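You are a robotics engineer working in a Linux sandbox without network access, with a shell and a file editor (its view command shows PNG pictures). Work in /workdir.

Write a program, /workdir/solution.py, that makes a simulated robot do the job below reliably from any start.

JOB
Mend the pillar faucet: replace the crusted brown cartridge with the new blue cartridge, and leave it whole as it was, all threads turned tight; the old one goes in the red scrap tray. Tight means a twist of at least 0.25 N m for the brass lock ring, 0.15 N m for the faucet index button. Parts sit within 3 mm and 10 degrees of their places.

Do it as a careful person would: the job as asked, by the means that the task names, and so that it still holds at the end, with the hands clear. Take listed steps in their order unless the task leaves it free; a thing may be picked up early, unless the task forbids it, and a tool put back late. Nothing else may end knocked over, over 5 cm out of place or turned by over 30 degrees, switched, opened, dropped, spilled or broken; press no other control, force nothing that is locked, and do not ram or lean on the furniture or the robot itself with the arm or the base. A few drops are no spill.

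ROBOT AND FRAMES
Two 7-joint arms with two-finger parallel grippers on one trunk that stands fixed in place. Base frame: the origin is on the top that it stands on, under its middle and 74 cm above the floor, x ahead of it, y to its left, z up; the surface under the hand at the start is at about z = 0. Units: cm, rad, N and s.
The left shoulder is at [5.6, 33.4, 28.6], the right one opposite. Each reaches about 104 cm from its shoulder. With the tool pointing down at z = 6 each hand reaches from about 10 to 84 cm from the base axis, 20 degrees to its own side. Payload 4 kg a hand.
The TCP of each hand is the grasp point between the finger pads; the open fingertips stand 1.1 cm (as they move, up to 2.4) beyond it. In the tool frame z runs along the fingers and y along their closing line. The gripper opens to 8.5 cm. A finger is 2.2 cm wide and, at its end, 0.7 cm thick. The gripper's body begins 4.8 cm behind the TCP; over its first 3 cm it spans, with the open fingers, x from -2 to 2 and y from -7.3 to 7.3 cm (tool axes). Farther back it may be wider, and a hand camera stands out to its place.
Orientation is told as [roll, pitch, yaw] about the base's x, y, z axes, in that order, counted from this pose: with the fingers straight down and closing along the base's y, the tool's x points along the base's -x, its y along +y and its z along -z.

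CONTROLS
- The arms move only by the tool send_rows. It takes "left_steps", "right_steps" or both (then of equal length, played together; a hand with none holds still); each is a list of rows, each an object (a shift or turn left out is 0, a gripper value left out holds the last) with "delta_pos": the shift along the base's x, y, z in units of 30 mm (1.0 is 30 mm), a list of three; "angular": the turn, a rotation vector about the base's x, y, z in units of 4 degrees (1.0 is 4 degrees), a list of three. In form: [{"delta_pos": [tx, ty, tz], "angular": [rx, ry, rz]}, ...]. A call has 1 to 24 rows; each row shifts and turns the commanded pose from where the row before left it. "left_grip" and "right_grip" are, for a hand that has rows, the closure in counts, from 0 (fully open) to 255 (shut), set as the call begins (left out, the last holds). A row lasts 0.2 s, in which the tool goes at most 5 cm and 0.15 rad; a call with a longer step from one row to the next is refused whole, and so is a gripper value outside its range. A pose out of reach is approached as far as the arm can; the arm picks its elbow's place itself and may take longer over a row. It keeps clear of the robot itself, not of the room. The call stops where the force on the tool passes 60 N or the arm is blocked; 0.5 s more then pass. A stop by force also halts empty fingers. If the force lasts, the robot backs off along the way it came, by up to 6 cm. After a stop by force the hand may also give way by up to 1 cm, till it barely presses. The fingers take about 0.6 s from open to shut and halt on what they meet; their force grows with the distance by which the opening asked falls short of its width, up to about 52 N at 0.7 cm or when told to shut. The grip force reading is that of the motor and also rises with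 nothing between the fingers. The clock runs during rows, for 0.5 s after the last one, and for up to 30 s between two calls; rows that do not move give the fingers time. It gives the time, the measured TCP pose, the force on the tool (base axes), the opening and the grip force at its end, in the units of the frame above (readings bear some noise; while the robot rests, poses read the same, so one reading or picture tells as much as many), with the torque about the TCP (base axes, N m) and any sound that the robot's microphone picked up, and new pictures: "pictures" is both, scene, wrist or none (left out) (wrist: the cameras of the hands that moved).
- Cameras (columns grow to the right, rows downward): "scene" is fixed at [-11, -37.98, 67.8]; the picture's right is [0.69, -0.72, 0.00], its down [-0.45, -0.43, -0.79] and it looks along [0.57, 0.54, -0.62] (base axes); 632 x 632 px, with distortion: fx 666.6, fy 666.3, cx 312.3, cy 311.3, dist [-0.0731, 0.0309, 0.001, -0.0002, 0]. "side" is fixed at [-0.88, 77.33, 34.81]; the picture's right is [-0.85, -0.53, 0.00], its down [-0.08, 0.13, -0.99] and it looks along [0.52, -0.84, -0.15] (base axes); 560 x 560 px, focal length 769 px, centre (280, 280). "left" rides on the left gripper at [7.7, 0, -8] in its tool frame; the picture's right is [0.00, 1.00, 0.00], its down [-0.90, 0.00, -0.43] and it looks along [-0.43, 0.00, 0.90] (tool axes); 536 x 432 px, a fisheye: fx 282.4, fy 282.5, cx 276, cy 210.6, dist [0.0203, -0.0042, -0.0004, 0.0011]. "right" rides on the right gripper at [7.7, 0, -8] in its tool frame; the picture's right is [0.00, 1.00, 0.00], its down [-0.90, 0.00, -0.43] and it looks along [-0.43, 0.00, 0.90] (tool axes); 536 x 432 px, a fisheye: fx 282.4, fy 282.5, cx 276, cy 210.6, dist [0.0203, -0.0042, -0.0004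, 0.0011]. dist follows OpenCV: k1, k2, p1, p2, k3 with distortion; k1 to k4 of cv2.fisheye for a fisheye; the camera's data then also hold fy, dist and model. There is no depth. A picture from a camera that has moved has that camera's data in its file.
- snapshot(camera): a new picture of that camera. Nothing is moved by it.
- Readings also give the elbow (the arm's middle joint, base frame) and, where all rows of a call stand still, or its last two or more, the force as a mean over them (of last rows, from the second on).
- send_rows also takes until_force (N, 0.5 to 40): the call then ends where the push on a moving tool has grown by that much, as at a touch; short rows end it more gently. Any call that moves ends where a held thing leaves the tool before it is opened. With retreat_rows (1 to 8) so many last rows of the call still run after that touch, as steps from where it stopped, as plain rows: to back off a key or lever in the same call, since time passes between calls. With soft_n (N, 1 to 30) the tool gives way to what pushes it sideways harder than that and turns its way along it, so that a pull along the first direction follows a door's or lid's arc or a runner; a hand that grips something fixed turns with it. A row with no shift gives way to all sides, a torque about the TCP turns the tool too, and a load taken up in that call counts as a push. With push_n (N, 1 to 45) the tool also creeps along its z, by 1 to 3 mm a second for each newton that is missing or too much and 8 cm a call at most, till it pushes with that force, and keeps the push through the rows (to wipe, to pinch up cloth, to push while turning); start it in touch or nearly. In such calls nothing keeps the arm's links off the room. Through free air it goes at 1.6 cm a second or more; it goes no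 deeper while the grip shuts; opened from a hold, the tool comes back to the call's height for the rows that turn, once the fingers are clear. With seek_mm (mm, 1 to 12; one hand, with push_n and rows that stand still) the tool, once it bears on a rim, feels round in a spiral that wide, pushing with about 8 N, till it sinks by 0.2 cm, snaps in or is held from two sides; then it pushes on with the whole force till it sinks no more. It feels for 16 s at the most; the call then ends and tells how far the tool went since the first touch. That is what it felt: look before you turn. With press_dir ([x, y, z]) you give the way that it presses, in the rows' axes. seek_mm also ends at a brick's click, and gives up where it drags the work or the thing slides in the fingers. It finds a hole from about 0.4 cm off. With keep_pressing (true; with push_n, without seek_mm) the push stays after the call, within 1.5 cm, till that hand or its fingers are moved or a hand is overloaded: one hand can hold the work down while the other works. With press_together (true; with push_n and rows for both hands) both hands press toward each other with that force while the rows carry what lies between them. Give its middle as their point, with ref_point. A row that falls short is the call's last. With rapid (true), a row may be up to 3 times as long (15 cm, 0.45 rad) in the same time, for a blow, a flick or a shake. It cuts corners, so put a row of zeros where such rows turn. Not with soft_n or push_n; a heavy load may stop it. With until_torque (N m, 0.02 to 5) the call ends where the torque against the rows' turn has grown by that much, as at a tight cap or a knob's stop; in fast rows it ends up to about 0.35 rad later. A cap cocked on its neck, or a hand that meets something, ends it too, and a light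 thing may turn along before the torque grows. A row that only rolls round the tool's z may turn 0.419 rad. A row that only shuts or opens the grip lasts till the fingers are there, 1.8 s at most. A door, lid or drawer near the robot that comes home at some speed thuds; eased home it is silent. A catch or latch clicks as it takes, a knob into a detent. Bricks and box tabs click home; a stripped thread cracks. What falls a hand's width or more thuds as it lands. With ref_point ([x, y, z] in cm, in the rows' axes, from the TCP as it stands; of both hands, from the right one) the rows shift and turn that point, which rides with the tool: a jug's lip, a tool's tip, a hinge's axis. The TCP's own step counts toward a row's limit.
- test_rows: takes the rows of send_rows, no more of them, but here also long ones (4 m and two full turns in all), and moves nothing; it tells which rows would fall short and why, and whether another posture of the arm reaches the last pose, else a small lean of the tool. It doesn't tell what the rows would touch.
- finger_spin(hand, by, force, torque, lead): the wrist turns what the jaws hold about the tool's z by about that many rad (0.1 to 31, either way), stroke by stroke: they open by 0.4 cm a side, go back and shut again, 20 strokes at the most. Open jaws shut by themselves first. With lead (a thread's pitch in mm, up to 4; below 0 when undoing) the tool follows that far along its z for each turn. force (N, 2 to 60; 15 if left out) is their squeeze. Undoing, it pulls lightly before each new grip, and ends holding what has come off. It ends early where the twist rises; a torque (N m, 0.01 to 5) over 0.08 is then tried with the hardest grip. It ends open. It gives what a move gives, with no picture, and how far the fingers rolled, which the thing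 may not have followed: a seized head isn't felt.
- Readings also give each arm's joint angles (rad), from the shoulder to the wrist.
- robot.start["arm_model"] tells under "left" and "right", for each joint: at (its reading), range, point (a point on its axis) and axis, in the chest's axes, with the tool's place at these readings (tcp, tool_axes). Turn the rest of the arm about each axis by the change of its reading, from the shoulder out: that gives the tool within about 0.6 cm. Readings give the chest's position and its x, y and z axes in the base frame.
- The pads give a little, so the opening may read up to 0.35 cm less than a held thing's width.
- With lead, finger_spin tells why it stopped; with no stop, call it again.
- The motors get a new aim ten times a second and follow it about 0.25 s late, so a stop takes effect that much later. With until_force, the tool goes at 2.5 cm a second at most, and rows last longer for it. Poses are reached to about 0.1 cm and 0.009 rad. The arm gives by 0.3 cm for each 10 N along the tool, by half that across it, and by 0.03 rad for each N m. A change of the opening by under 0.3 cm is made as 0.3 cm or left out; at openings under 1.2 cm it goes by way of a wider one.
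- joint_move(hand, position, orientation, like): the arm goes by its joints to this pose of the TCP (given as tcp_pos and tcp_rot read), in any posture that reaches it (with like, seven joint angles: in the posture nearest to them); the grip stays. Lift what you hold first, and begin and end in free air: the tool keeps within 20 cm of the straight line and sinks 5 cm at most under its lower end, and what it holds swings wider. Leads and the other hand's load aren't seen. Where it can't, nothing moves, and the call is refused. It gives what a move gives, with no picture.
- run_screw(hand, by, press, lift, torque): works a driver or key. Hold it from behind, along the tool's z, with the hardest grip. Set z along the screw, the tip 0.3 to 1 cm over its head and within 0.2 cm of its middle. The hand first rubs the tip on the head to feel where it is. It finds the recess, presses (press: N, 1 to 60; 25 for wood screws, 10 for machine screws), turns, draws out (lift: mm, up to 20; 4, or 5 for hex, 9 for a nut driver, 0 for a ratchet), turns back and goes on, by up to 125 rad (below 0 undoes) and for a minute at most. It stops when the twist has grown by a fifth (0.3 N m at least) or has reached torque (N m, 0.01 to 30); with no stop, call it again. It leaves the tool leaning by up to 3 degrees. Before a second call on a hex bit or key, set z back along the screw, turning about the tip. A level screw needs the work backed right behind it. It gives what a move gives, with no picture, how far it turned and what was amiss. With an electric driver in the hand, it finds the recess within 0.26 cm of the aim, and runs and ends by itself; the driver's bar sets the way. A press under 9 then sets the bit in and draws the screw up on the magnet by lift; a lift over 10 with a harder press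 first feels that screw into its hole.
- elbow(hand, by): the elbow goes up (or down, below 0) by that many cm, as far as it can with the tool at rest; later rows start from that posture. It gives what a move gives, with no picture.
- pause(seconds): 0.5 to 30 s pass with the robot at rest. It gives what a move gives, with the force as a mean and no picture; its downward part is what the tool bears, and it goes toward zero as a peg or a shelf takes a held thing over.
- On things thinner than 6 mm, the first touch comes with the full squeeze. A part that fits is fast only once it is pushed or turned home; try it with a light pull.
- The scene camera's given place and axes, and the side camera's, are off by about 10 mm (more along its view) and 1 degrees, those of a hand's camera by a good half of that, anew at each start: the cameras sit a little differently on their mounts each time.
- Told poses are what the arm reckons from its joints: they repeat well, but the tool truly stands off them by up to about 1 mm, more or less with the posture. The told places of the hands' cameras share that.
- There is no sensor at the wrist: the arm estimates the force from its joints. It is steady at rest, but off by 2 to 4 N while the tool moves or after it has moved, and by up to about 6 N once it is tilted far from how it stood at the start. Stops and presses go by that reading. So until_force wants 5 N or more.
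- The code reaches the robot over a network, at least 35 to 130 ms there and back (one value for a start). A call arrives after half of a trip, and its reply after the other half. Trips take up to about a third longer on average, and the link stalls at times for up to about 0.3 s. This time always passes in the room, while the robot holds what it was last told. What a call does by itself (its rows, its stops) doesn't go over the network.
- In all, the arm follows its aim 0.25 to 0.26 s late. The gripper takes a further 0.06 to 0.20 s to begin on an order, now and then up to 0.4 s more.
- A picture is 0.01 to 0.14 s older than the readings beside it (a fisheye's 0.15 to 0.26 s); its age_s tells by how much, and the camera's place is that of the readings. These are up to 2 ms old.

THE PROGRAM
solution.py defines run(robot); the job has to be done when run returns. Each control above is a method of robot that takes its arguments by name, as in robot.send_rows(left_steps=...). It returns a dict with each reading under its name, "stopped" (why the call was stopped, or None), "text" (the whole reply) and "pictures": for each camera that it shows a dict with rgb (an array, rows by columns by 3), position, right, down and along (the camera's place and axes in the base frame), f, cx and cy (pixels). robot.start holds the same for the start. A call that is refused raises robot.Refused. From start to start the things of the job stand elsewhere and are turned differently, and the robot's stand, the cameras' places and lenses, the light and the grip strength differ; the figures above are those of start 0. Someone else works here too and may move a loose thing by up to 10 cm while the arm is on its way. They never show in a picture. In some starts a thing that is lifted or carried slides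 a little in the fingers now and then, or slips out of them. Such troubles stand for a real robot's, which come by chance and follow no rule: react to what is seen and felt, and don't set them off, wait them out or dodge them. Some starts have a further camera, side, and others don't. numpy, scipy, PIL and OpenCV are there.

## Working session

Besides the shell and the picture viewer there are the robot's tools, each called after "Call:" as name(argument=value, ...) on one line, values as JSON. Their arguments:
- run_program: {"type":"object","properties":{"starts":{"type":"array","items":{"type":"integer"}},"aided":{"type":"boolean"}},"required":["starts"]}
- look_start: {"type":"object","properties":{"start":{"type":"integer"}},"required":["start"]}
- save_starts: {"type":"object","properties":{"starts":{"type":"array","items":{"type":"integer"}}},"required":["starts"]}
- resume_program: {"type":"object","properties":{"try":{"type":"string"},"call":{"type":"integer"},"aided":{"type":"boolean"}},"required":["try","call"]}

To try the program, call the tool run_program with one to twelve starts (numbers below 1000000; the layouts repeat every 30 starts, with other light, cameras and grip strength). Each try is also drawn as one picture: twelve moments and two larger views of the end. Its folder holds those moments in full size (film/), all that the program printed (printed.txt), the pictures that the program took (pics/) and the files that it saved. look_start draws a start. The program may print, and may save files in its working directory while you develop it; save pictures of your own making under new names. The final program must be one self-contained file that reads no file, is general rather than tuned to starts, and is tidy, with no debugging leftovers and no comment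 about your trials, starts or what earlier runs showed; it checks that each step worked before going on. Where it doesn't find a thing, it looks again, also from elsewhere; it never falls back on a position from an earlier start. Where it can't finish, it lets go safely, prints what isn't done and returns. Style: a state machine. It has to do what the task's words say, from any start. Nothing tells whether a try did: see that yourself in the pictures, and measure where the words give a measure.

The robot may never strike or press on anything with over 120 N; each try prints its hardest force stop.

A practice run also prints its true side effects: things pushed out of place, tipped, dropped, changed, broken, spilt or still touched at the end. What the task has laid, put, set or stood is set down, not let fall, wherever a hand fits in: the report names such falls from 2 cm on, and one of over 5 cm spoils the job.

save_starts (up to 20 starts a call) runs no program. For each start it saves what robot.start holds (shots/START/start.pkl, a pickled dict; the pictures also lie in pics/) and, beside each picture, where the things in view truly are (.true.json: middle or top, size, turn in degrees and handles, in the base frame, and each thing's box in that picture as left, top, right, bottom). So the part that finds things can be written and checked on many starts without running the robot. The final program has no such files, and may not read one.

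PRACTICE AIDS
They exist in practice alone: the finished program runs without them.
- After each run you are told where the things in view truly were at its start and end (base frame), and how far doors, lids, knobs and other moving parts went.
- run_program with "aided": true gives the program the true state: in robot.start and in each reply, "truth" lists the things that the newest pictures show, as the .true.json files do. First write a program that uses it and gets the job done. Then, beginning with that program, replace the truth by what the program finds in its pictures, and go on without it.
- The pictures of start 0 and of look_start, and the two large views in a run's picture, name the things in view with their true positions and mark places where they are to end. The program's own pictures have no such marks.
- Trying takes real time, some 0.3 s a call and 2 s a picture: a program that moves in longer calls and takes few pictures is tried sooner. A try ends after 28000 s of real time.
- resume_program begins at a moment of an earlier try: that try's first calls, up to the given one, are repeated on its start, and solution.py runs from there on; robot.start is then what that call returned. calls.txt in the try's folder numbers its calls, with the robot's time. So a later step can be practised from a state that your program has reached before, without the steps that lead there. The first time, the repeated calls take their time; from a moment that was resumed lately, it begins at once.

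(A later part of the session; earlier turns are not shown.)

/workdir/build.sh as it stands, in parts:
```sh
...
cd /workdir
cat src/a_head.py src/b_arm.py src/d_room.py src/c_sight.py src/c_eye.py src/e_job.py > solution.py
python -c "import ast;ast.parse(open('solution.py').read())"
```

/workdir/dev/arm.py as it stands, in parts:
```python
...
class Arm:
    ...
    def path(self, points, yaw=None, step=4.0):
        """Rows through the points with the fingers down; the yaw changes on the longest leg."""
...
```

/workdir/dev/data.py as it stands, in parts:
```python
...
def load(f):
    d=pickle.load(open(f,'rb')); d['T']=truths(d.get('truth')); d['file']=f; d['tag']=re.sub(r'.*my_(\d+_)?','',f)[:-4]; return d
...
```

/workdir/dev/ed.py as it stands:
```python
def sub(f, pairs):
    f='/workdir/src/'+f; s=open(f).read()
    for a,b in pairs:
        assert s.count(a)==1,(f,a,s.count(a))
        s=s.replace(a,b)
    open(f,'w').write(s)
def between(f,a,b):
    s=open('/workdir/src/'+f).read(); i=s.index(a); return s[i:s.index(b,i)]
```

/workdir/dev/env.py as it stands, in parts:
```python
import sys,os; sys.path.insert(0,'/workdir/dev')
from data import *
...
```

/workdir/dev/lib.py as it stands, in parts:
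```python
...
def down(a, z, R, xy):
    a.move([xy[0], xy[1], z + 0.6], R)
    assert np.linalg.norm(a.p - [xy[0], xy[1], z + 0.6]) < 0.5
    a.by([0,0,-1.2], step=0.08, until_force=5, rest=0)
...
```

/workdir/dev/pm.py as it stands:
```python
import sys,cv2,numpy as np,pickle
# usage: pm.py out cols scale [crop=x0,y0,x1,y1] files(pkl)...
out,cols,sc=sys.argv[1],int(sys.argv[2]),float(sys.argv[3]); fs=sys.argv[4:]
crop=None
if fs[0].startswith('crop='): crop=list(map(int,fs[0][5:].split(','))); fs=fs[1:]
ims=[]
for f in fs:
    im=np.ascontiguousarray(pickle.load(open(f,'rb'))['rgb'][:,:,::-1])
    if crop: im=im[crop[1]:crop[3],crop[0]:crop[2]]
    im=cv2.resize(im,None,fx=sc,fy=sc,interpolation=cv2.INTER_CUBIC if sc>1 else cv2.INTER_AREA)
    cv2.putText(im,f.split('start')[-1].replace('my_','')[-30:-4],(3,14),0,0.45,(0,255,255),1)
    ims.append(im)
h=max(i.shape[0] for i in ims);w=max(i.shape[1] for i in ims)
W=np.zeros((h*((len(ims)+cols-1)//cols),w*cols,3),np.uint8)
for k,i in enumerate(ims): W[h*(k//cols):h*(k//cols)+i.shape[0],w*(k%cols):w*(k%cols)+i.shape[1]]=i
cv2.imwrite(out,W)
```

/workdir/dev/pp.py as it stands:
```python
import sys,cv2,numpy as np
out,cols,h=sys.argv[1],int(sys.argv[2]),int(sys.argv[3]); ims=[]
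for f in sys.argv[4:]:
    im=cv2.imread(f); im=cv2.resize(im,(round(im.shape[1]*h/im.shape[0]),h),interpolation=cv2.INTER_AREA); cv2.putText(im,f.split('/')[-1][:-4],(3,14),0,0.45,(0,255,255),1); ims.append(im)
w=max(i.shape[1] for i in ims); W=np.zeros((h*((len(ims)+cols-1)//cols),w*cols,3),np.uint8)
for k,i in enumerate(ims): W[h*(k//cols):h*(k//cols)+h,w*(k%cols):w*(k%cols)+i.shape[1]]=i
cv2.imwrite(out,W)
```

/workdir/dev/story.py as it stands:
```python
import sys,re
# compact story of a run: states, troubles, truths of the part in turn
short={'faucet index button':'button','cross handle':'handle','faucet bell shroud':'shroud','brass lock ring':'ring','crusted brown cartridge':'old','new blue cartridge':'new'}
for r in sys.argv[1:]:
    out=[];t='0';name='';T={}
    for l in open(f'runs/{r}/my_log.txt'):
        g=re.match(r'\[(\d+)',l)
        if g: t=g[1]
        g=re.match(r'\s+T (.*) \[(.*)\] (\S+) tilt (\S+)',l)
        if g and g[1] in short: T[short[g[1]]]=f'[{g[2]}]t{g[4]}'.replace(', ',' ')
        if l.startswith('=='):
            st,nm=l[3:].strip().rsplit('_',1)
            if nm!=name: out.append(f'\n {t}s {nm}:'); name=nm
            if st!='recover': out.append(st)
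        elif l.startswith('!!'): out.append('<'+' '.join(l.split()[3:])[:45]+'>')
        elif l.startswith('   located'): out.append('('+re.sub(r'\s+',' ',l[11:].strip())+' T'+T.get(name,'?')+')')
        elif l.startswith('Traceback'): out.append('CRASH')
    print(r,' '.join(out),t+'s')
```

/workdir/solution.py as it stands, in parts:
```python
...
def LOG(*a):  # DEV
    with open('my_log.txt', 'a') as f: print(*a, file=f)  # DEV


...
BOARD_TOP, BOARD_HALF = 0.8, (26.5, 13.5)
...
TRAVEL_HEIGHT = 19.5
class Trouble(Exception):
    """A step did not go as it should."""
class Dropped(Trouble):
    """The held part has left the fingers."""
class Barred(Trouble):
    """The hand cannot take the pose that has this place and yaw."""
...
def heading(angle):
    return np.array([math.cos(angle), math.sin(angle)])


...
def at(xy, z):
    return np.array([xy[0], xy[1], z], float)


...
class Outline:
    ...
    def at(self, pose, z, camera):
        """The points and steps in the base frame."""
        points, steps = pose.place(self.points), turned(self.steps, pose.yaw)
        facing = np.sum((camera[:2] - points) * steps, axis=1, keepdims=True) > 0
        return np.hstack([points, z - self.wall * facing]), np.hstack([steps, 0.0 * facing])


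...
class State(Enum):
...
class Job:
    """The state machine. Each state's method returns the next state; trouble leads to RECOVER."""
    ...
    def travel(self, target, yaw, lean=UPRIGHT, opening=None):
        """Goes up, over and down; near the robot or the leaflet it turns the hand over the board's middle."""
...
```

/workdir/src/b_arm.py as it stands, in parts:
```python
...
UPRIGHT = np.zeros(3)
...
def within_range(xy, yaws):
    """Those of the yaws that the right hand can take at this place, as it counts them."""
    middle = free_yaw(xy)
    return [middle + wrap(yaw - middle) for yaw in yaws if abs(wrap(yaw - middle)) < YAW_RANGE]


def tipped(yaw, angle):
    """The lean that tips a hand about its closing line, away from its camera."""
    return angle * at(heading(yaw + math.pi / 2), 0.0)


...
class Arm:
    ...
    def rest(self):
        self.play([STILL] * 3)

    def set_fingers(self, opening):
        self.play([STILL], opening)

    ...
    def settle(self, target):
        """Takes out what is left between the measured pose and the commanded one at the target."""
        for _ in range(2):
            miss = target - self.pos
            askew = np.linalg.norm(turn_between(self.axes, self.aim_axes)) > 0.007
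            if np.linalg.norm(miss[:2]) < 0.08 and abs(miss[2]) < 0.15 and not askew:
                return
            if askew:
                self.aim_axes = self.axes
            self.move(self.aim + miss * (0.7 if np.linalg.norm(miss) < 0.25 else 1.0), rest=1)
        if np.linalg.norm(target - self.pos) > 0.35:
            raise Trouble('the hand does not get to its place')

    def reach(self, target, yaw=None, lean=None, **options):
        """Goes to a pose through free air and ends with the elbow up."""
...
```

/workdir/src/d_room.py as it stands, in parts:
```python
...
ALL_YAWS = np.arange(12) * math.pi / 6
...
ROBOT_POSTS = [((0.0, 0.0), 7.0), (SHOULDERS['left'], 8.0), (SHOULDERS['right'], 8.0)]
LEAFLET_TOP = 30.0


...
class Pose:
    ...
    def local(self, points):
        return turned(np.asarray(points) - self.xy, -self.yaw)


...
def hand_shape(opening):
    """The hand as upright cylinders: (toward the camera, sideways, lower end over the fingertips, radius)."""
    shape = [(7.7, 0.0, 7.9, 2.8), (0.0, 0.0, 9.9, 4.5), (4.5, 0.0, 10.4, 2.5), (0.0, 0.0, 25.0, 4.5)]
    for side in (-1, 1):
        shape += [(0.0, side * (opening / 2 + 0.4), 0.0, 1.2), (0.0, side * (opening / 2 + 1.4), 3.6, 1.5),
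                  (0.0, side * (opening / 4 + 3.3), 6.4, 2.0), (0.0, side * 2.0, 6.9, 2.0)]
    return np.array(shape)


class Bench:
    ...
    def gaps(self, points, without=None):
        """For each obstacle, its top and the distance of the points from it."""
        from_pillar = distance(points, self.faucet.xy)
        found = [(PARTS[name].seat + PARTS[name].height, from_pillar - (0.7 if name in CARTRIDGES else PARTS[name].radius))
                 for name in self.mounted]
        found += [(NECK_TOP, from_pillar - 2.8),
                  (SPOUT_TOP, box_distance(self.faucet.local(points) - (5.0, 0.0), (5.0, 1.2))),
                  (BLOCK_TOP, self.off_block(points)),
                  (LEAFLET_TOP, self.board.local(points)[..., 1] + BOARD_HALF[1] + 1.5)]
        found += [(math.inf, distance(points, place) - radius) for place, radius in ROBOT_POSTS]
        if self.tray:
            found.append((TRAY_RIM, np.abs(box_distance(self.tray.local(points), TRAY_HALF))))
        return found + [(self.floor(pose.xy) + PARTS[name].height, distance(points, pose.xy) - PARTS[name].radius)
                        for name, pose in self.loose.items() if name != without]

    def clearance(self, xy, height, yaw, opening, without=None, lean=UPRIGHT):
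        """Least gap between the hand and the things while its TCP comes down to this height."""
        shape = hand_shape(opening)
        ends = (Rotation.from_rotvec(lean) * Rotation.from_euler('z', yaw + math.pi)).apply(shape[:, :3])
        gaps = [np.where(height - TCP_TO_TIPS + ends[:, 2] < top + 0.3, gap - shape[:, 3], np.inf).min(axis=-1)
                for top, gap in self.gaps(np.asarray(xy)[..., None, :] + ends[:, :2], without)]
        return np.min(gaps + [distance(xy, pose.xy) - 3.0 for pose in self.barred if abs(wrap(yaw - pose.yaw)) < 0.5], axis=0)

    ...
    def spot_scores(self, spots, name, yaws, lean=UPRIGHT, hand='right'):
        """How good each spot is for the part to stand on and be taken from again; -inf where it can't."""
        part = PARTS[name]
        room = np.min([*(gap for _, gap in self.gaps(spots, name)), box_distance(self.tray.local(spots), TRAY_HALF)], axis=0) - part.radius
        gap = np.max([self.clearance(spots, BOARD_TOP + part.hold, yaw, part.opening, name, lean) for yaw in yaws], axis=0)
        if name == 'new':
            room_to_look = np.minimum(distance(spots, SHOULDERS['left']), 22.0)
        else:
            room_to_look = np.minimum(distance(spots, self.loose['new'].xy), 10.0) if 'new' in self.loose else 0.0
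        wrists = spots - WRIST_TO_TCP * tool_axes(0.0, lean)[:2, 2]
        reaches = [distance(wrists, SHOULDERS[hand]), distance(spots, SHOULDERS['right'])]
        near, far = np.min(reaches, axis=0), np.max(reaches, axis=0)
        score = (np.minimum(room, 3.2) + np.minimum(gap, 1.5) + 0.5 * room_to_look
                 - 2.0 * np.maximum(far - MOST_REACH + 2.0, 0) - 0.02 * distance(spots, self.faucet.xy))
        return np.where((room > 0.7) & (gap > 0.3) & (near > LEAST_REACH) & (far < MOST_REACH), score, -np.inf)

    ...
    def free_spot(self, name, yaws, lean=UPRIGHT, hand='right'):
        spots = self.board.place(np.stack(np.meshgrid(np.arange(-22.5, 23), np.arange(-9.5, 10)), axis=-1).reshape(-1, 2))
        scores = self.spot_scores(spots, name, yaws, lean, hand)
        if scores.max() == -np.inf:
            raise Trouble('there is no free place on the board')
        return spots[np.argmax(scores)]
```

```bash
cd /workdir && python dev/story.py 027_start35 027_start46 | cut -c1-600
```

```text
027_start35 
 0s button: survey take_off put_away <test drop> locate (button [23.32 2.8 ] 0 T[23.3 2.8 1.5]t0) pick put_away 
 175s handle: take_off put_away 
 209s shroud: take_off put_away <test drop> locate take_off <the fingers did not close on the part> locate take_off <the fingers did not close on the part> locate take_off <the fingers did not close on the part> locate take_off <the fingers did not close on the part> locate take_off <the fingers did not close on the part> locate take_off <the fingers did not close on the part> locate take_off <the fingers did not close on the part> locate give_up 744s
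027_start46 
 0s button: survey take_off put_away <test drop> locate (button [40.31 8.62] 0 T[40.3 8.5 1.5]t0) pick put_away 
 193s handle: take_off put_away 
 224s shroud: take_off put_away <test drop> locate (shroud [38.89 2.84] 0 T[38.9 2.7 2.3]t0) pick <the fingers do not get round the bell shroud> locate (shroud [38.89 2.78] 0 T[38.9 2.7 2.3]t0) pick <the hand does not get to its place> locate (shroud [38.9 2.8] 0 T[38.9 2.7 2.3]t0) pick <the fingers do not get round the bell shroud> locate (shroud [38.88 2.85] 0 T[38.9 2.7 2.3]t0) pick put_away 
 530s ring: take_off put_away <test drop> locate take_off <the fingers did not close on the part> locate take_off <the fingers did not close on the part> locate take_off <the fingers did not close on the part> locate take_off <the fingers did not close on the part> locate take_off <the fingers did not close on the part> locate take_off <the fingers did not close on the part> locate take_off <the fingers did not close on the part> locate give_up 1166s
```

```bash
cd /workdir && grep -E "T faucet bell" runs/027_start35/my_log.txt | tail -2; grep -E "T brass" runs/027_start46/my_log.txt | tail -2; grep -B5 -E '^!! PICK' runs/027_start46/my_log.txt | grep -E '^\[|!!' | cut -c1-150 | sed 's/ Tz=.*//' | tail -12; python dev/pm.py v/a.png 3 1 $(ls runs/027_start35/my_*locate_shroud.pkl | head -1) $(ls runs/027_start46/my_*locate_ring.pkl | head -1) $(ls runs/027_start46/my_*pick_shroud.pkl | head -1)
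```

```text
     T faucet bell shroud [48.1, 9.7, 2.3] 165.0 tilt 136
     T faucet bell shroud [48.1, 9.6, 2.3] 163.0 tilt 136
     T brass lock ring [40.5, -2.4, 2.8] -149.0 tilt 144
     T brass lock ring [40.4, -2.4, 2.8] -151.0 tilt 144
[302.9] r n=2 d=[0.0 0.0 -0.66] w=0.00 o=None: p=[38.7 2.88 4.4] rot=[-0.012 0.005 -1.565] F=[-1.7 -0.3 -0.3]
!! PICK shroud the fingers do not get round the bell shroud
[364.9] r n=1 d=[0.01 -0.12 0.0] w=0.00 o=None: p=[38.72 2.99 7.7] rot=[0.004 0.002 1.567] F=[-1.1 -1.3 0.5]
[366.9] r n=7 d=[0.0 0.0 -3.45] w=0.00 o=None: p=[38.72 3.0 4.63] rot=[0.009 -0.002 1.567] F=[-1.1 -1.7 7.4]
[367.9] r n=2 d=[0.18 -0.3 -0.28] w=0.00 o=None: p=[38.81 3.02 4.63] rot=[0.002 -0.005 1.569] F=[-4.6 2.9 11.3]
[368.9] r n=2 d=[0.09 -0.32 -0.28] w=0.00 o=None: p=[38.83 3.0 4.61] rot=[0.003 -0.014 1.569] F=[-5.3 6.1 14.4]
!! PICK shroud the hand does not get to its place
[437.9] r n=7 d=[0.0 0.0 -3.45] w=0.00 o=None: p=[38.71 2.94 4.7] rot=[-0.005 -0.002 1.574] F=[0.4 -2.3 7.1]
[438.9] r n=2 d=[0.16 -0.23 -0.35] w=0.00 o=None: p=[38.79 2.95 4.63] rot=[0.002 -0.009 1.576] F=[-2.1 0.6 12.4]
[439.9] r n=2 d=[0.08 -0.24 -0.28] w=-0.01 o=None: p=[38.84 2.94 4.6] rot=[0.003 -0.004 1.571] F=[-4.1 0.6 18.1]
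[441.2] r n=2 d=[0.0 0.0 -0.57] w=-0.00 o=None: p=[38.77 2.9 4.59] rot=[0.016 -0.007 1.571] F=[-0.9 -2.0 3.9]
!! PICK shroud the fingers do not get round the bell shroud
```

View /workdir/v/a.png

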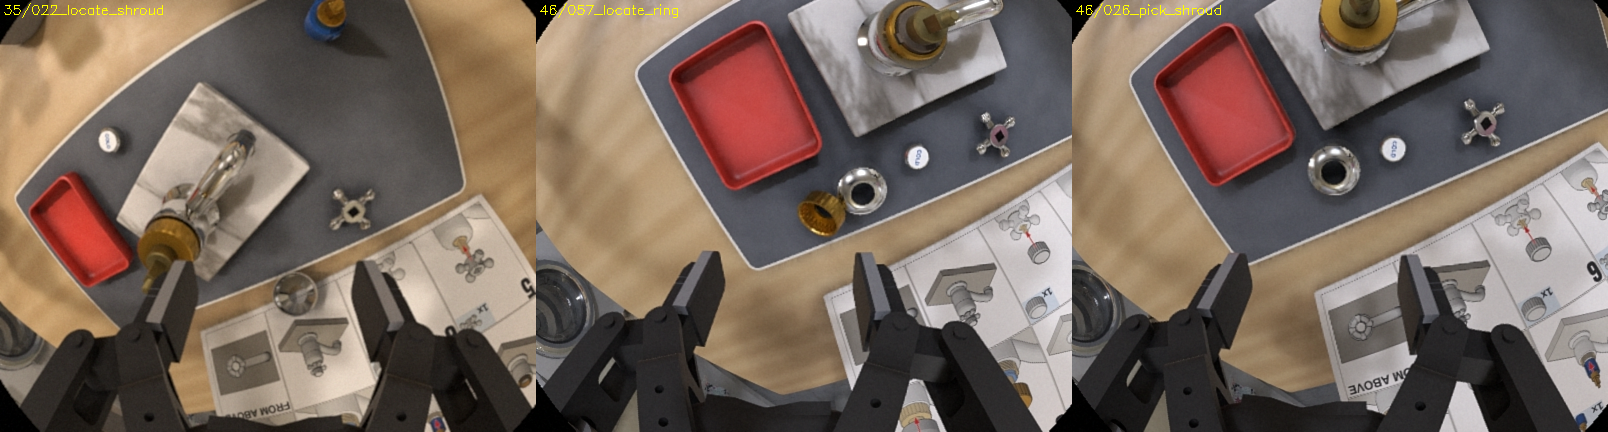

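```bash
cd /workdir && python - <<'EOF'
import json,glob,numpy as np
o=[]
for s in range(30):
    T={}
    for f in glob.glob(f'shots/{s}/pics/*.true.json'):
        j=json.load(open(f)); j=j if isinstance(j,list) else j.get('things',j.get('truth'))
        for t in j:
            if 'centre' in t: T[t['name']]=t
    l,b=T['faucet leaflet'],T['grey work board']
    if s==0: print(l)
    a=np.radians(b['yaw']+180); n=np.array([np.sin(a),-np.cos(a)]); la=np.radians(l['yaw']+180); ln=np.array([np.sin(la),-np.cos(la)]); lt=np.array([-ln[1],ln[0]])
    d=min(l['size'][:2])/2; w=max(l['size'][:2])/2
    o.append(round(min(np.dot(np.array(l['centre'][:2])-d*ln+k*w*lt-b['centre'][:2],n) for k in (-1,1))-13.5,1))
print(sorted(o))
EOF
python dev/pp.py v/a.png 2 500 shots/14/pics/000_side.png shots/10/pics/000_side.png
```

```text
{'name': 'faucet leaflet', 'centre': [61.1, 4.5, 13.3], 'size': [42.0, 19.3, 26.5], 'yaw': -92.0, 'tilt': 0, 'foot_top_z': [0.0, 26.5], 'box': [-13, 165, 252, 367]}Traceback (most recent call last):
  File "<stdin>", line 9, in <module>
KeyError: 'grey work board'
```

View /workdir/v/a.png

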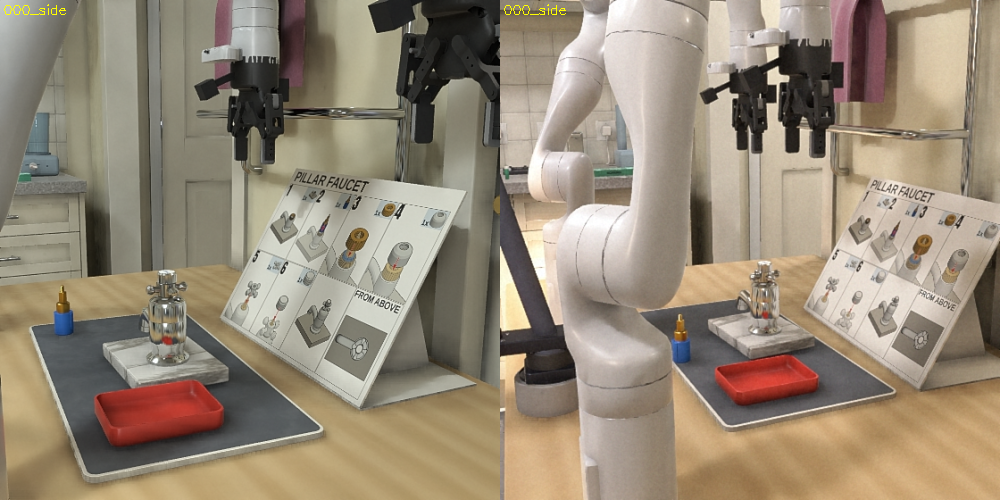

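```bash
cd /workdir && cat > /tmp/e.py <<'EOF'
import sys; sys.path.insert(0,'/workdir/dev')
from ed import *
sub('d_room.py',[
("""        shape += [(0.0, side * (opening / 2 + 0.4), 0.0, 1.2), (0.0, side * (opening / 2 + 1.4), 3.6, 1.5),
""","""        shape += [(along, side * (opening / 2 + 0.5), 0.0, 0.75) for along in (-0.55, 0.55)]
        shape += [(0.0, side * (opening / 2 + 1.4), 3.6, 1.5),
"""),
(""",
                  (LEAFLET_TOP, self.board.local(points)[..., 1] + BOARD_HALF[1] + 1.5)]
""","""]
        found += [(top, self.board.local(points)[..., 1] + BOARD_HALF[1] + behind) for top, behind in LEAFLET_STEPS]
"""),
("LEAFLET_TOP = 30.0\n","LEAFLET_STEPS = [(5.0, 1.5), (12.0, 4.0), (28.0, 8.0)]     # it leans back: height, distance behind the board\n"),
("np.minimum(gap, 1.5)","np.minimum(gap, 1.8)"),("(gap > 0.3)","(gap > 0.5)"),
])
sub('b_arm.py',[("raise Trouble('the hand does not get to its place')","raise Barred('the hand does not get to its place', target, self.yaw)")])
EOF
python /tmp/e.py; cat > dev/flip.py <<'EOF'


class FaultJob(Job):
    """Turns parts over on purpose, through the hand-over, and lays cartridges down."""
    TODO = {'button', 'shroud', 'ring', 'old', 'new'}

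    def lay(self):
        arm, bench = self.arm, self.bench
        xy = bench.free_spot('shroud', ALL_YAWS)
        yaw = min(within_range(xy, [0.0, -math.pi / 2, -math.pi, math.pi / 2]), key=lambda y: -bench.clearance(xy, 5, y, 4, None, tipped(y, 0.8)))
        self.travel(at(xy, TRAVEL_HEIGHT), yaw, tipped(yaw, 0.8))
        arm.reach(at(xy - 2.0 * heading(yaw) * -1, 7.5), step=0.5, until_force=15.0)
        arm.set_fingers(5.0); arm.rest()
        arm.reach(at(arm.aim, TRAVEL_HEIGHT)); arm.reach(arm.aim, lean=UPRIGHT)
        raise Dropped('test drop')

    def put_away(self):
        if self.name in self.TODO - {'new'}:
            self.TODO = self.TODO - {self.name}
            return self.lay() if self.name == 'old' else State.HAND_OVER
        return Job.put_away(self)

    def place(self):
        if self.name in self.TODO:
            self.TODO = self.TODO - {self.name}
            self.lay()
        return Job.place(self)

    def fasten(self):
        return Job.fasten(self) and None


def run(robot):
    try:
        FaultJob(robot).run()
    except Exception as e:
        LOG(traceback.format_exc()); print('CRASH', repr(e))
EOF
./build.sh && cat dev/flip.py >> solution.py
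```

```text
(no output)
```

Call:
run_program(starts=[44], aided=true)

```text
start 44: the program ran to its end; ended at 1119 s after 818 calls; force stops 0; side effects: none; picture: runs/028_start44/film.png
truly, at the start (base frame, cm): pillar faucet on its stone block middle [34.6, -6.9, 5.4], turned -90.0 degrees; new blue cartridge middle [25.8, 15.4, 4.8], turned 132.0 degrees; cross handle middle [34.6, -8.9, 12.8], turned -90.0 degrees; faucet bell shroud middle [34.6, -8.9, 10.3], turned -90.0 degrees; faucet index button middle [34.6, -8.9, 14.4], turned -90.0 degrees; red scrap tray top [28.5, -22.1, 1.2], turned -94.0 degrees; left sliding door middle [80.0, 2.0, 29.5], slid to 51.9 (shut 0.0, open 51.9); faucet leaflet middle [61.9, -7.8, 13.3], turned -91.0 degrees; grey work board middle [33.0, -5.4, 0.4], turned -94.0 degrees; red scrap tray middle [28.5, -22.1, 2.0], turned -94.0 degrees
truly, at the end (base frame, cm): pillar faucet on its stone block middle [34.6, -6.9, 5.4], turned -90.0 degrees; new blue cartridge middle [25.8, 15.4, 4.8], turned 132.0 degrees; cross handle middle [34.6, -8.9, 12.8], turned -90.0 degrees; faucet bell shroud middle [34.6, -8.9, 10.3], turned -90.0 degrees; faucet index button middle [23.2, -8.1, 1.5], turned 46.0 degrees; crusted brown cartridge middle [34.6, -8.9, 10.7], turned -90.0 degrees; red scrap tray top [28.5, -22.1, 1.2], turned -94.0 degrees; red scrap tray middle [28.5, -22.1, 2.0], turned -94.0 degrees; grey work board middle [33.0, -5.4, 0.4], turned -94.0 degrees; faucet leaflet middle [61.9, -7.8, 13.3], turned -91.0 degrees
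truly, parts that move: left sliding door slides from 0 (shut) to 519 (open) mm: 519 at the start, 519 to 519 on the way, 519 at the end
!! TAKE_OFF button the fingers did not close on the part
!! TAKE_OFF button the fingers did not close on the part
!! TAKE_OFF button the fingers did not close on the part
!! TAKE_OFF button the fingers did not close on the part
!! TAKE_OFF button the fingers did not close on the part
!! TAKE_OFF button the fingers did not close on the part
!! TAKE_OFF button the fingers did not close on the part
Stopped because the fingers did not close on the part. Not done: take off the index button, take off the cross handle, take off the bell shroud, take off the lock ring, take off the old cartridge, fit the new cartridge, fit the lock ring, fit the bell shroud, fit the cross handle, fit the index button.
```

```bash
cd /workdir && python dev/story.py $(ls runs | tail -1) | cut -c1-600
```

```text
028_start44 
 0s button: survey take_off put_away hand_over stand_up locate take_off <the fingers did not close on the part> locate take_off <the fingers did not close on the part> locate take_off <the fingers did not close on the part> locate take_off <the fingers did not close on the part> locate take_off <the fingers did not close on the part> locate take_off <the fingers did not close on the part> locate take_off <the fingers did not close on the part> locate give_up 1119s
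```

```bash
cd /workdir; L=runs/028_start44/my_log.txt; sed -n '/== hand_over/,/== locate/p' $L | head -60 | cut -c1-190 | sed 's/ Tz=[^ ]*//; s/ gf=.* e=/ e=/; s/ o=None//' | head -48; grep -A75 -m1 '== locate' $L | grep -E "find|agree" | cut -c1-140 | head -14
```

```text
== hand_over_button
[115.3] r n=1 d=[0.0 0.0 0.0] w=0.00: p=[34.58 -8.85 19.54] rot=[0.0 0.002 -0.441] F=[-0.7 -0.1 -0.6] w=2.57 e=[34 -39 59]
[118.2] r elbow: p=[34.56 -8.83 19.53] rot=[0.0 0.002 -0.441] F=[-0.2 -0.2 -0.3] w=2.57 e=[18 -29 69]
[122.7] r n=20 d=[2.32 8.82 13.5] w=-2.70: p=[37.01 0.01 33.12] rot=[0.004 0.004 3.141] F=[-0.3 0.2 -0.4] w=2.57 e=[15 -22 68]
[125.8] r n=12 d=[0.0 0.0 -0.0] w=0.00: p=[37.02 -0.06 33.16] rot=[-1.571 0.0 3.14] F=[2.7 2.1 2.2] w=2.57 e=[30 -38 63]
[127.2] r elbow: p=[36.97 -0.04 33.16] rot=[-1.567 0.002 -3.142] F=[2.4 2.2 1.1] w=2.57 e=[29 -33 64]
[128.1] r n=2 d=[0.02 0.03 -0.11] w=0.00: p=[36.99 -0.03 33.03] rot=[-1.567 0.0 -3.142] F=[2.4 2.0 1.6] w=2.57 e=[29 -33 64]
[134.2] l n=24 d=[0.71 -21.88 -2.12] w=3.32: p=[36.79 38.19 33.86] rot=[0.0 0.0 -2.955] F=[1.0 1.8 0.2] w=8.5 e=[6 35 71]
[136.9] l n=10 d=[0.29 -9.12 -0.88] w=1.39: p=[37.07 29.01 32.94] rot=[0.0 0.0 -1.571] F=[1.9 0.5 0.5] w=8.5 e=[7 36 71]
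[139.9] l n=12 d=[-0.0 -19.0 -0.0] w=-0.00 o=4.4: p=[37.01 10.1 32.97] rot=[-2.689 -1.571 1.12] F=[3.2 -0.7 -2.1] w=4.37 e=[24 63 51]
[142.5] l elbow: p=[37.05 10.13 33.0] rot=[-0.499 -1.571 -1.068] F=[4.6 0.2 -0.1] w=4.37 e=[28 44 63]
[143.4] l n=2 d=[-0.03 -0.09 0.0] w=-0.00: p=[37.0 10.02 32.99] rot=[-1.36 -1.571 -0.209] F=[4.5 0.3 0.0] w=4.37 e=[28 44 63]
[144.6] r n=3 d=[0.0 0.0 0.0] w=0.00: p=[36.99 -0.03 33.04] rot=[-1.567 0.002 -3.142] F=[2.4 2.3 1.9] w=2.57 e=[29 -33 64]
   look 6
     T faucet index button [37.0, 2.0, 33.0] 180.0 tilt 90
[148.1] l n=14 d=[0.04 -5.91 0.0] w=0.00: p=[37.07 4.13 32.94] rot=[-1.279 -1.571 -0.29] F=[4.5 -1.1 1.0] w=4.37 e=[29 41 63]
[149.7] l n=1 d=[0.0 0.0 0.0] w=0.00 o=0.0: p=[37.05 4.13 32.94] rot=[-0.017 -1.571 -1.551] F=[3.5 -1.0 1.3] w=2.5 e=[29 41 63]
[150.9] r n=3 d=[0.0 0.0 0.0] w=0.00: p=[37.01 -0.04 33.04] rot=[-1.568 0.0 3.142] F=[3.3 1.9 1.4] w=2.57 e=[29 -33 64]
   look 7
== stand_up_button
[152.2] r n=1 d=[0.0 0.0 0.0] w=0.00 o=4.8: p=[37.01 -0.03 33.04] rot=[-1.568 0.0 3.142] F=[2.5 1.7 1.7] w=4.72 e=[29 -33 64]
[153.5] r n=4 d=[0.0 -8.0 0.0] w=0.00: p=[37.0 -8.04 33.05] rot=[-1.566 0.0 3.14] F=[1.8 2.9 1.6] w=4.72 e=[29 -37 64]
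[156.7] r n=12 d=[-0.02 -37.03 0.11] w=0.00: p=[37.03 -45.15 33.18] rot=[0.002 0.002 3.14] F=[-0.6 0.0 0.8] w=4.72 e=[8 -34 71]
[159.7] l n=12 d=[0.0 0.0 0.0] w=-0.00: p=[37.08 4.09 33.03] rot=[0.0 -0.002 -1.568] F=[0.8 1.0 1.4] w=2.5 e=[15 26 69]
[162.6] l n=7 d=[0.0 0.0 0.0] w=-2.62: p=[36.99 4.19 33.0] rot=[0.0 0.002 2.092] F=[0.8 2.0 -0.1] w=2.5 e=[29 35 64]
[164.9] l elbow: p=[37.02 4.17 32.97] rot=[-0.002 0.004 2.094] F=[1.5 -0.4 0.1] w=2.5 e=[18 29 69]
[166.7] l n=6 d=[-13.82 -12.24 -9.5] w=-0.00: p=[23.17 -8.07 23.42] rot=[-0.004 0.004 2.094] F=[1.3 0.7 -1.8] w=2.5 e=[20 21 67]
[167.9] l elbow: p=[23.25 -8.1 23.5] rot=[0.0 0.004 2.094] F=[1.1 0.6 -2.0] w=2.5 e=[17 20 67]
[173.2] l n=24 d=[0.0 -0.0 -11.81] w=-0.00: p=[23.22 -8.07 11.7] rot=[0.0 0.002 2.093] F=[0.9 2.7 0.1] w=2.5 e=[20 15 64]
[176.6] l n=14 d=[0.0 -0.0 -6.89] w=0.00: p=[23.21 -8.02 4.91] rot=[0.0 0.002 2.093] F=[0.2 1.4 1.5] w=2.5 e=[22 11 61]
[177.9] l elbow: p=[23.2 -8.06 4.9] rot=[0.0 0.004 2.093] F=[0.9 2.3 1.4] w=2.5 e=[18 10 61]
[180.3] l n=13 d=[0.0 0.0 -2.5] w=-0.00: p=[23.21 -8.11 3.67] rot=[0.0 0.002 2.093] F=[1.4 0.1 2.8] w=2.5 e=[19 9 61]
     | stopped in row 9 (left hand): the force on the tool changed by as much as was asked; the commanded pose now lies on the row's line, as far along as th
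[181.2] l n=1 d=[0.0 0.0 0.0] w=0.00 o=4.4: p=[23.21 -8.12 3.66] rot=[0.0 0.004 2.093] F=[1.4 0.0 3.0] w=4.37 e=[19 9 61]
[182.2] l n=2 d=[0.0 0.0 2.53] w=-0.00: p=[23.2 -8.06 6.2] rot=[0.0 0.004 2.094] F=[0.8 -1.4 -0.6] w=4.37 e=[18 11 62]
[184.3] l n=7 d=[0.0 0.0 26.8] w=-0.00: p=[23.21 -8.01 33.01] rot=[0.0 0.004 2.093] F=[1.6 1.9 0.8] w=4.37 e=[13 22 68]
[189.3] l n=18 d=[12.82 68.24 3.0] w=-0.00: p=[36.05 60.02 36.03] rot=[0.0 0.002 2.093] F=[0.9 0.7 0.5] w=4.37 e=[18 34 69]
[198.1] l joint_move: p=[35.96 59.97 36.03] rot=[-0.002 0.002 0.997] F=[-0.2 1.6 -1.3] w=4.37 e=[7 66 55]
[201.8] r n=12 d=[-0.0 45.0 0.0] w=0.82: p=[37.03 -0.18 33.16] rot=[0.002 0.003 -2.325] F=[-0.8 -0.3 0.2] w=4.72 e=[18 -25 68]
== locate_button
     find fallen button [ 32.18 -16.64] 4.11 fit 0.49 NO
     find button [ 31.28 -18.64] 4.11 fit 0.46 NO
     find fallen button [51.1  20.65] 0.0 fit 0.56 NO
     find button [ 39.7  -18.65] 0.0 fit 0.53 NO
     find fallen button [ 41.66 -29.42] 0.0 fit 0.58 NO
     find button [40.06 -9.72] 0.0 fit 0.57 NO
     find fallen button [35.35 -1.31] 0.0 fit 0.62 
     find fallen button [37.47 -4.21] 0.0 fit 0.45 NO
     find fallen button [37.47 -2.01] 0.0 fit 0.48 NO
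     find fallen button [37.77 -2.31] 0.0 fit 0.47 NO
     find fallen button [37.47 -2.31] 0.0 fit 0.45 NO
     find fallen button [37.37 -2.41] 0.0 fit 0.41 NO
     find button [38.97 -1.91] 0.0 fit 0.48 NO
     find button [35.57 -1.91] 0.0 fit 0.46 NO
```

```bash
cd /workdir && R=runs/028_start44; python dev/pm.py v/a.png 4 0.9 $(ls $R/my_*hand_over*.pkl | tail -1) $(ls $R/my_*locate*.pkl | head -3)
```

```text
(no output)
```

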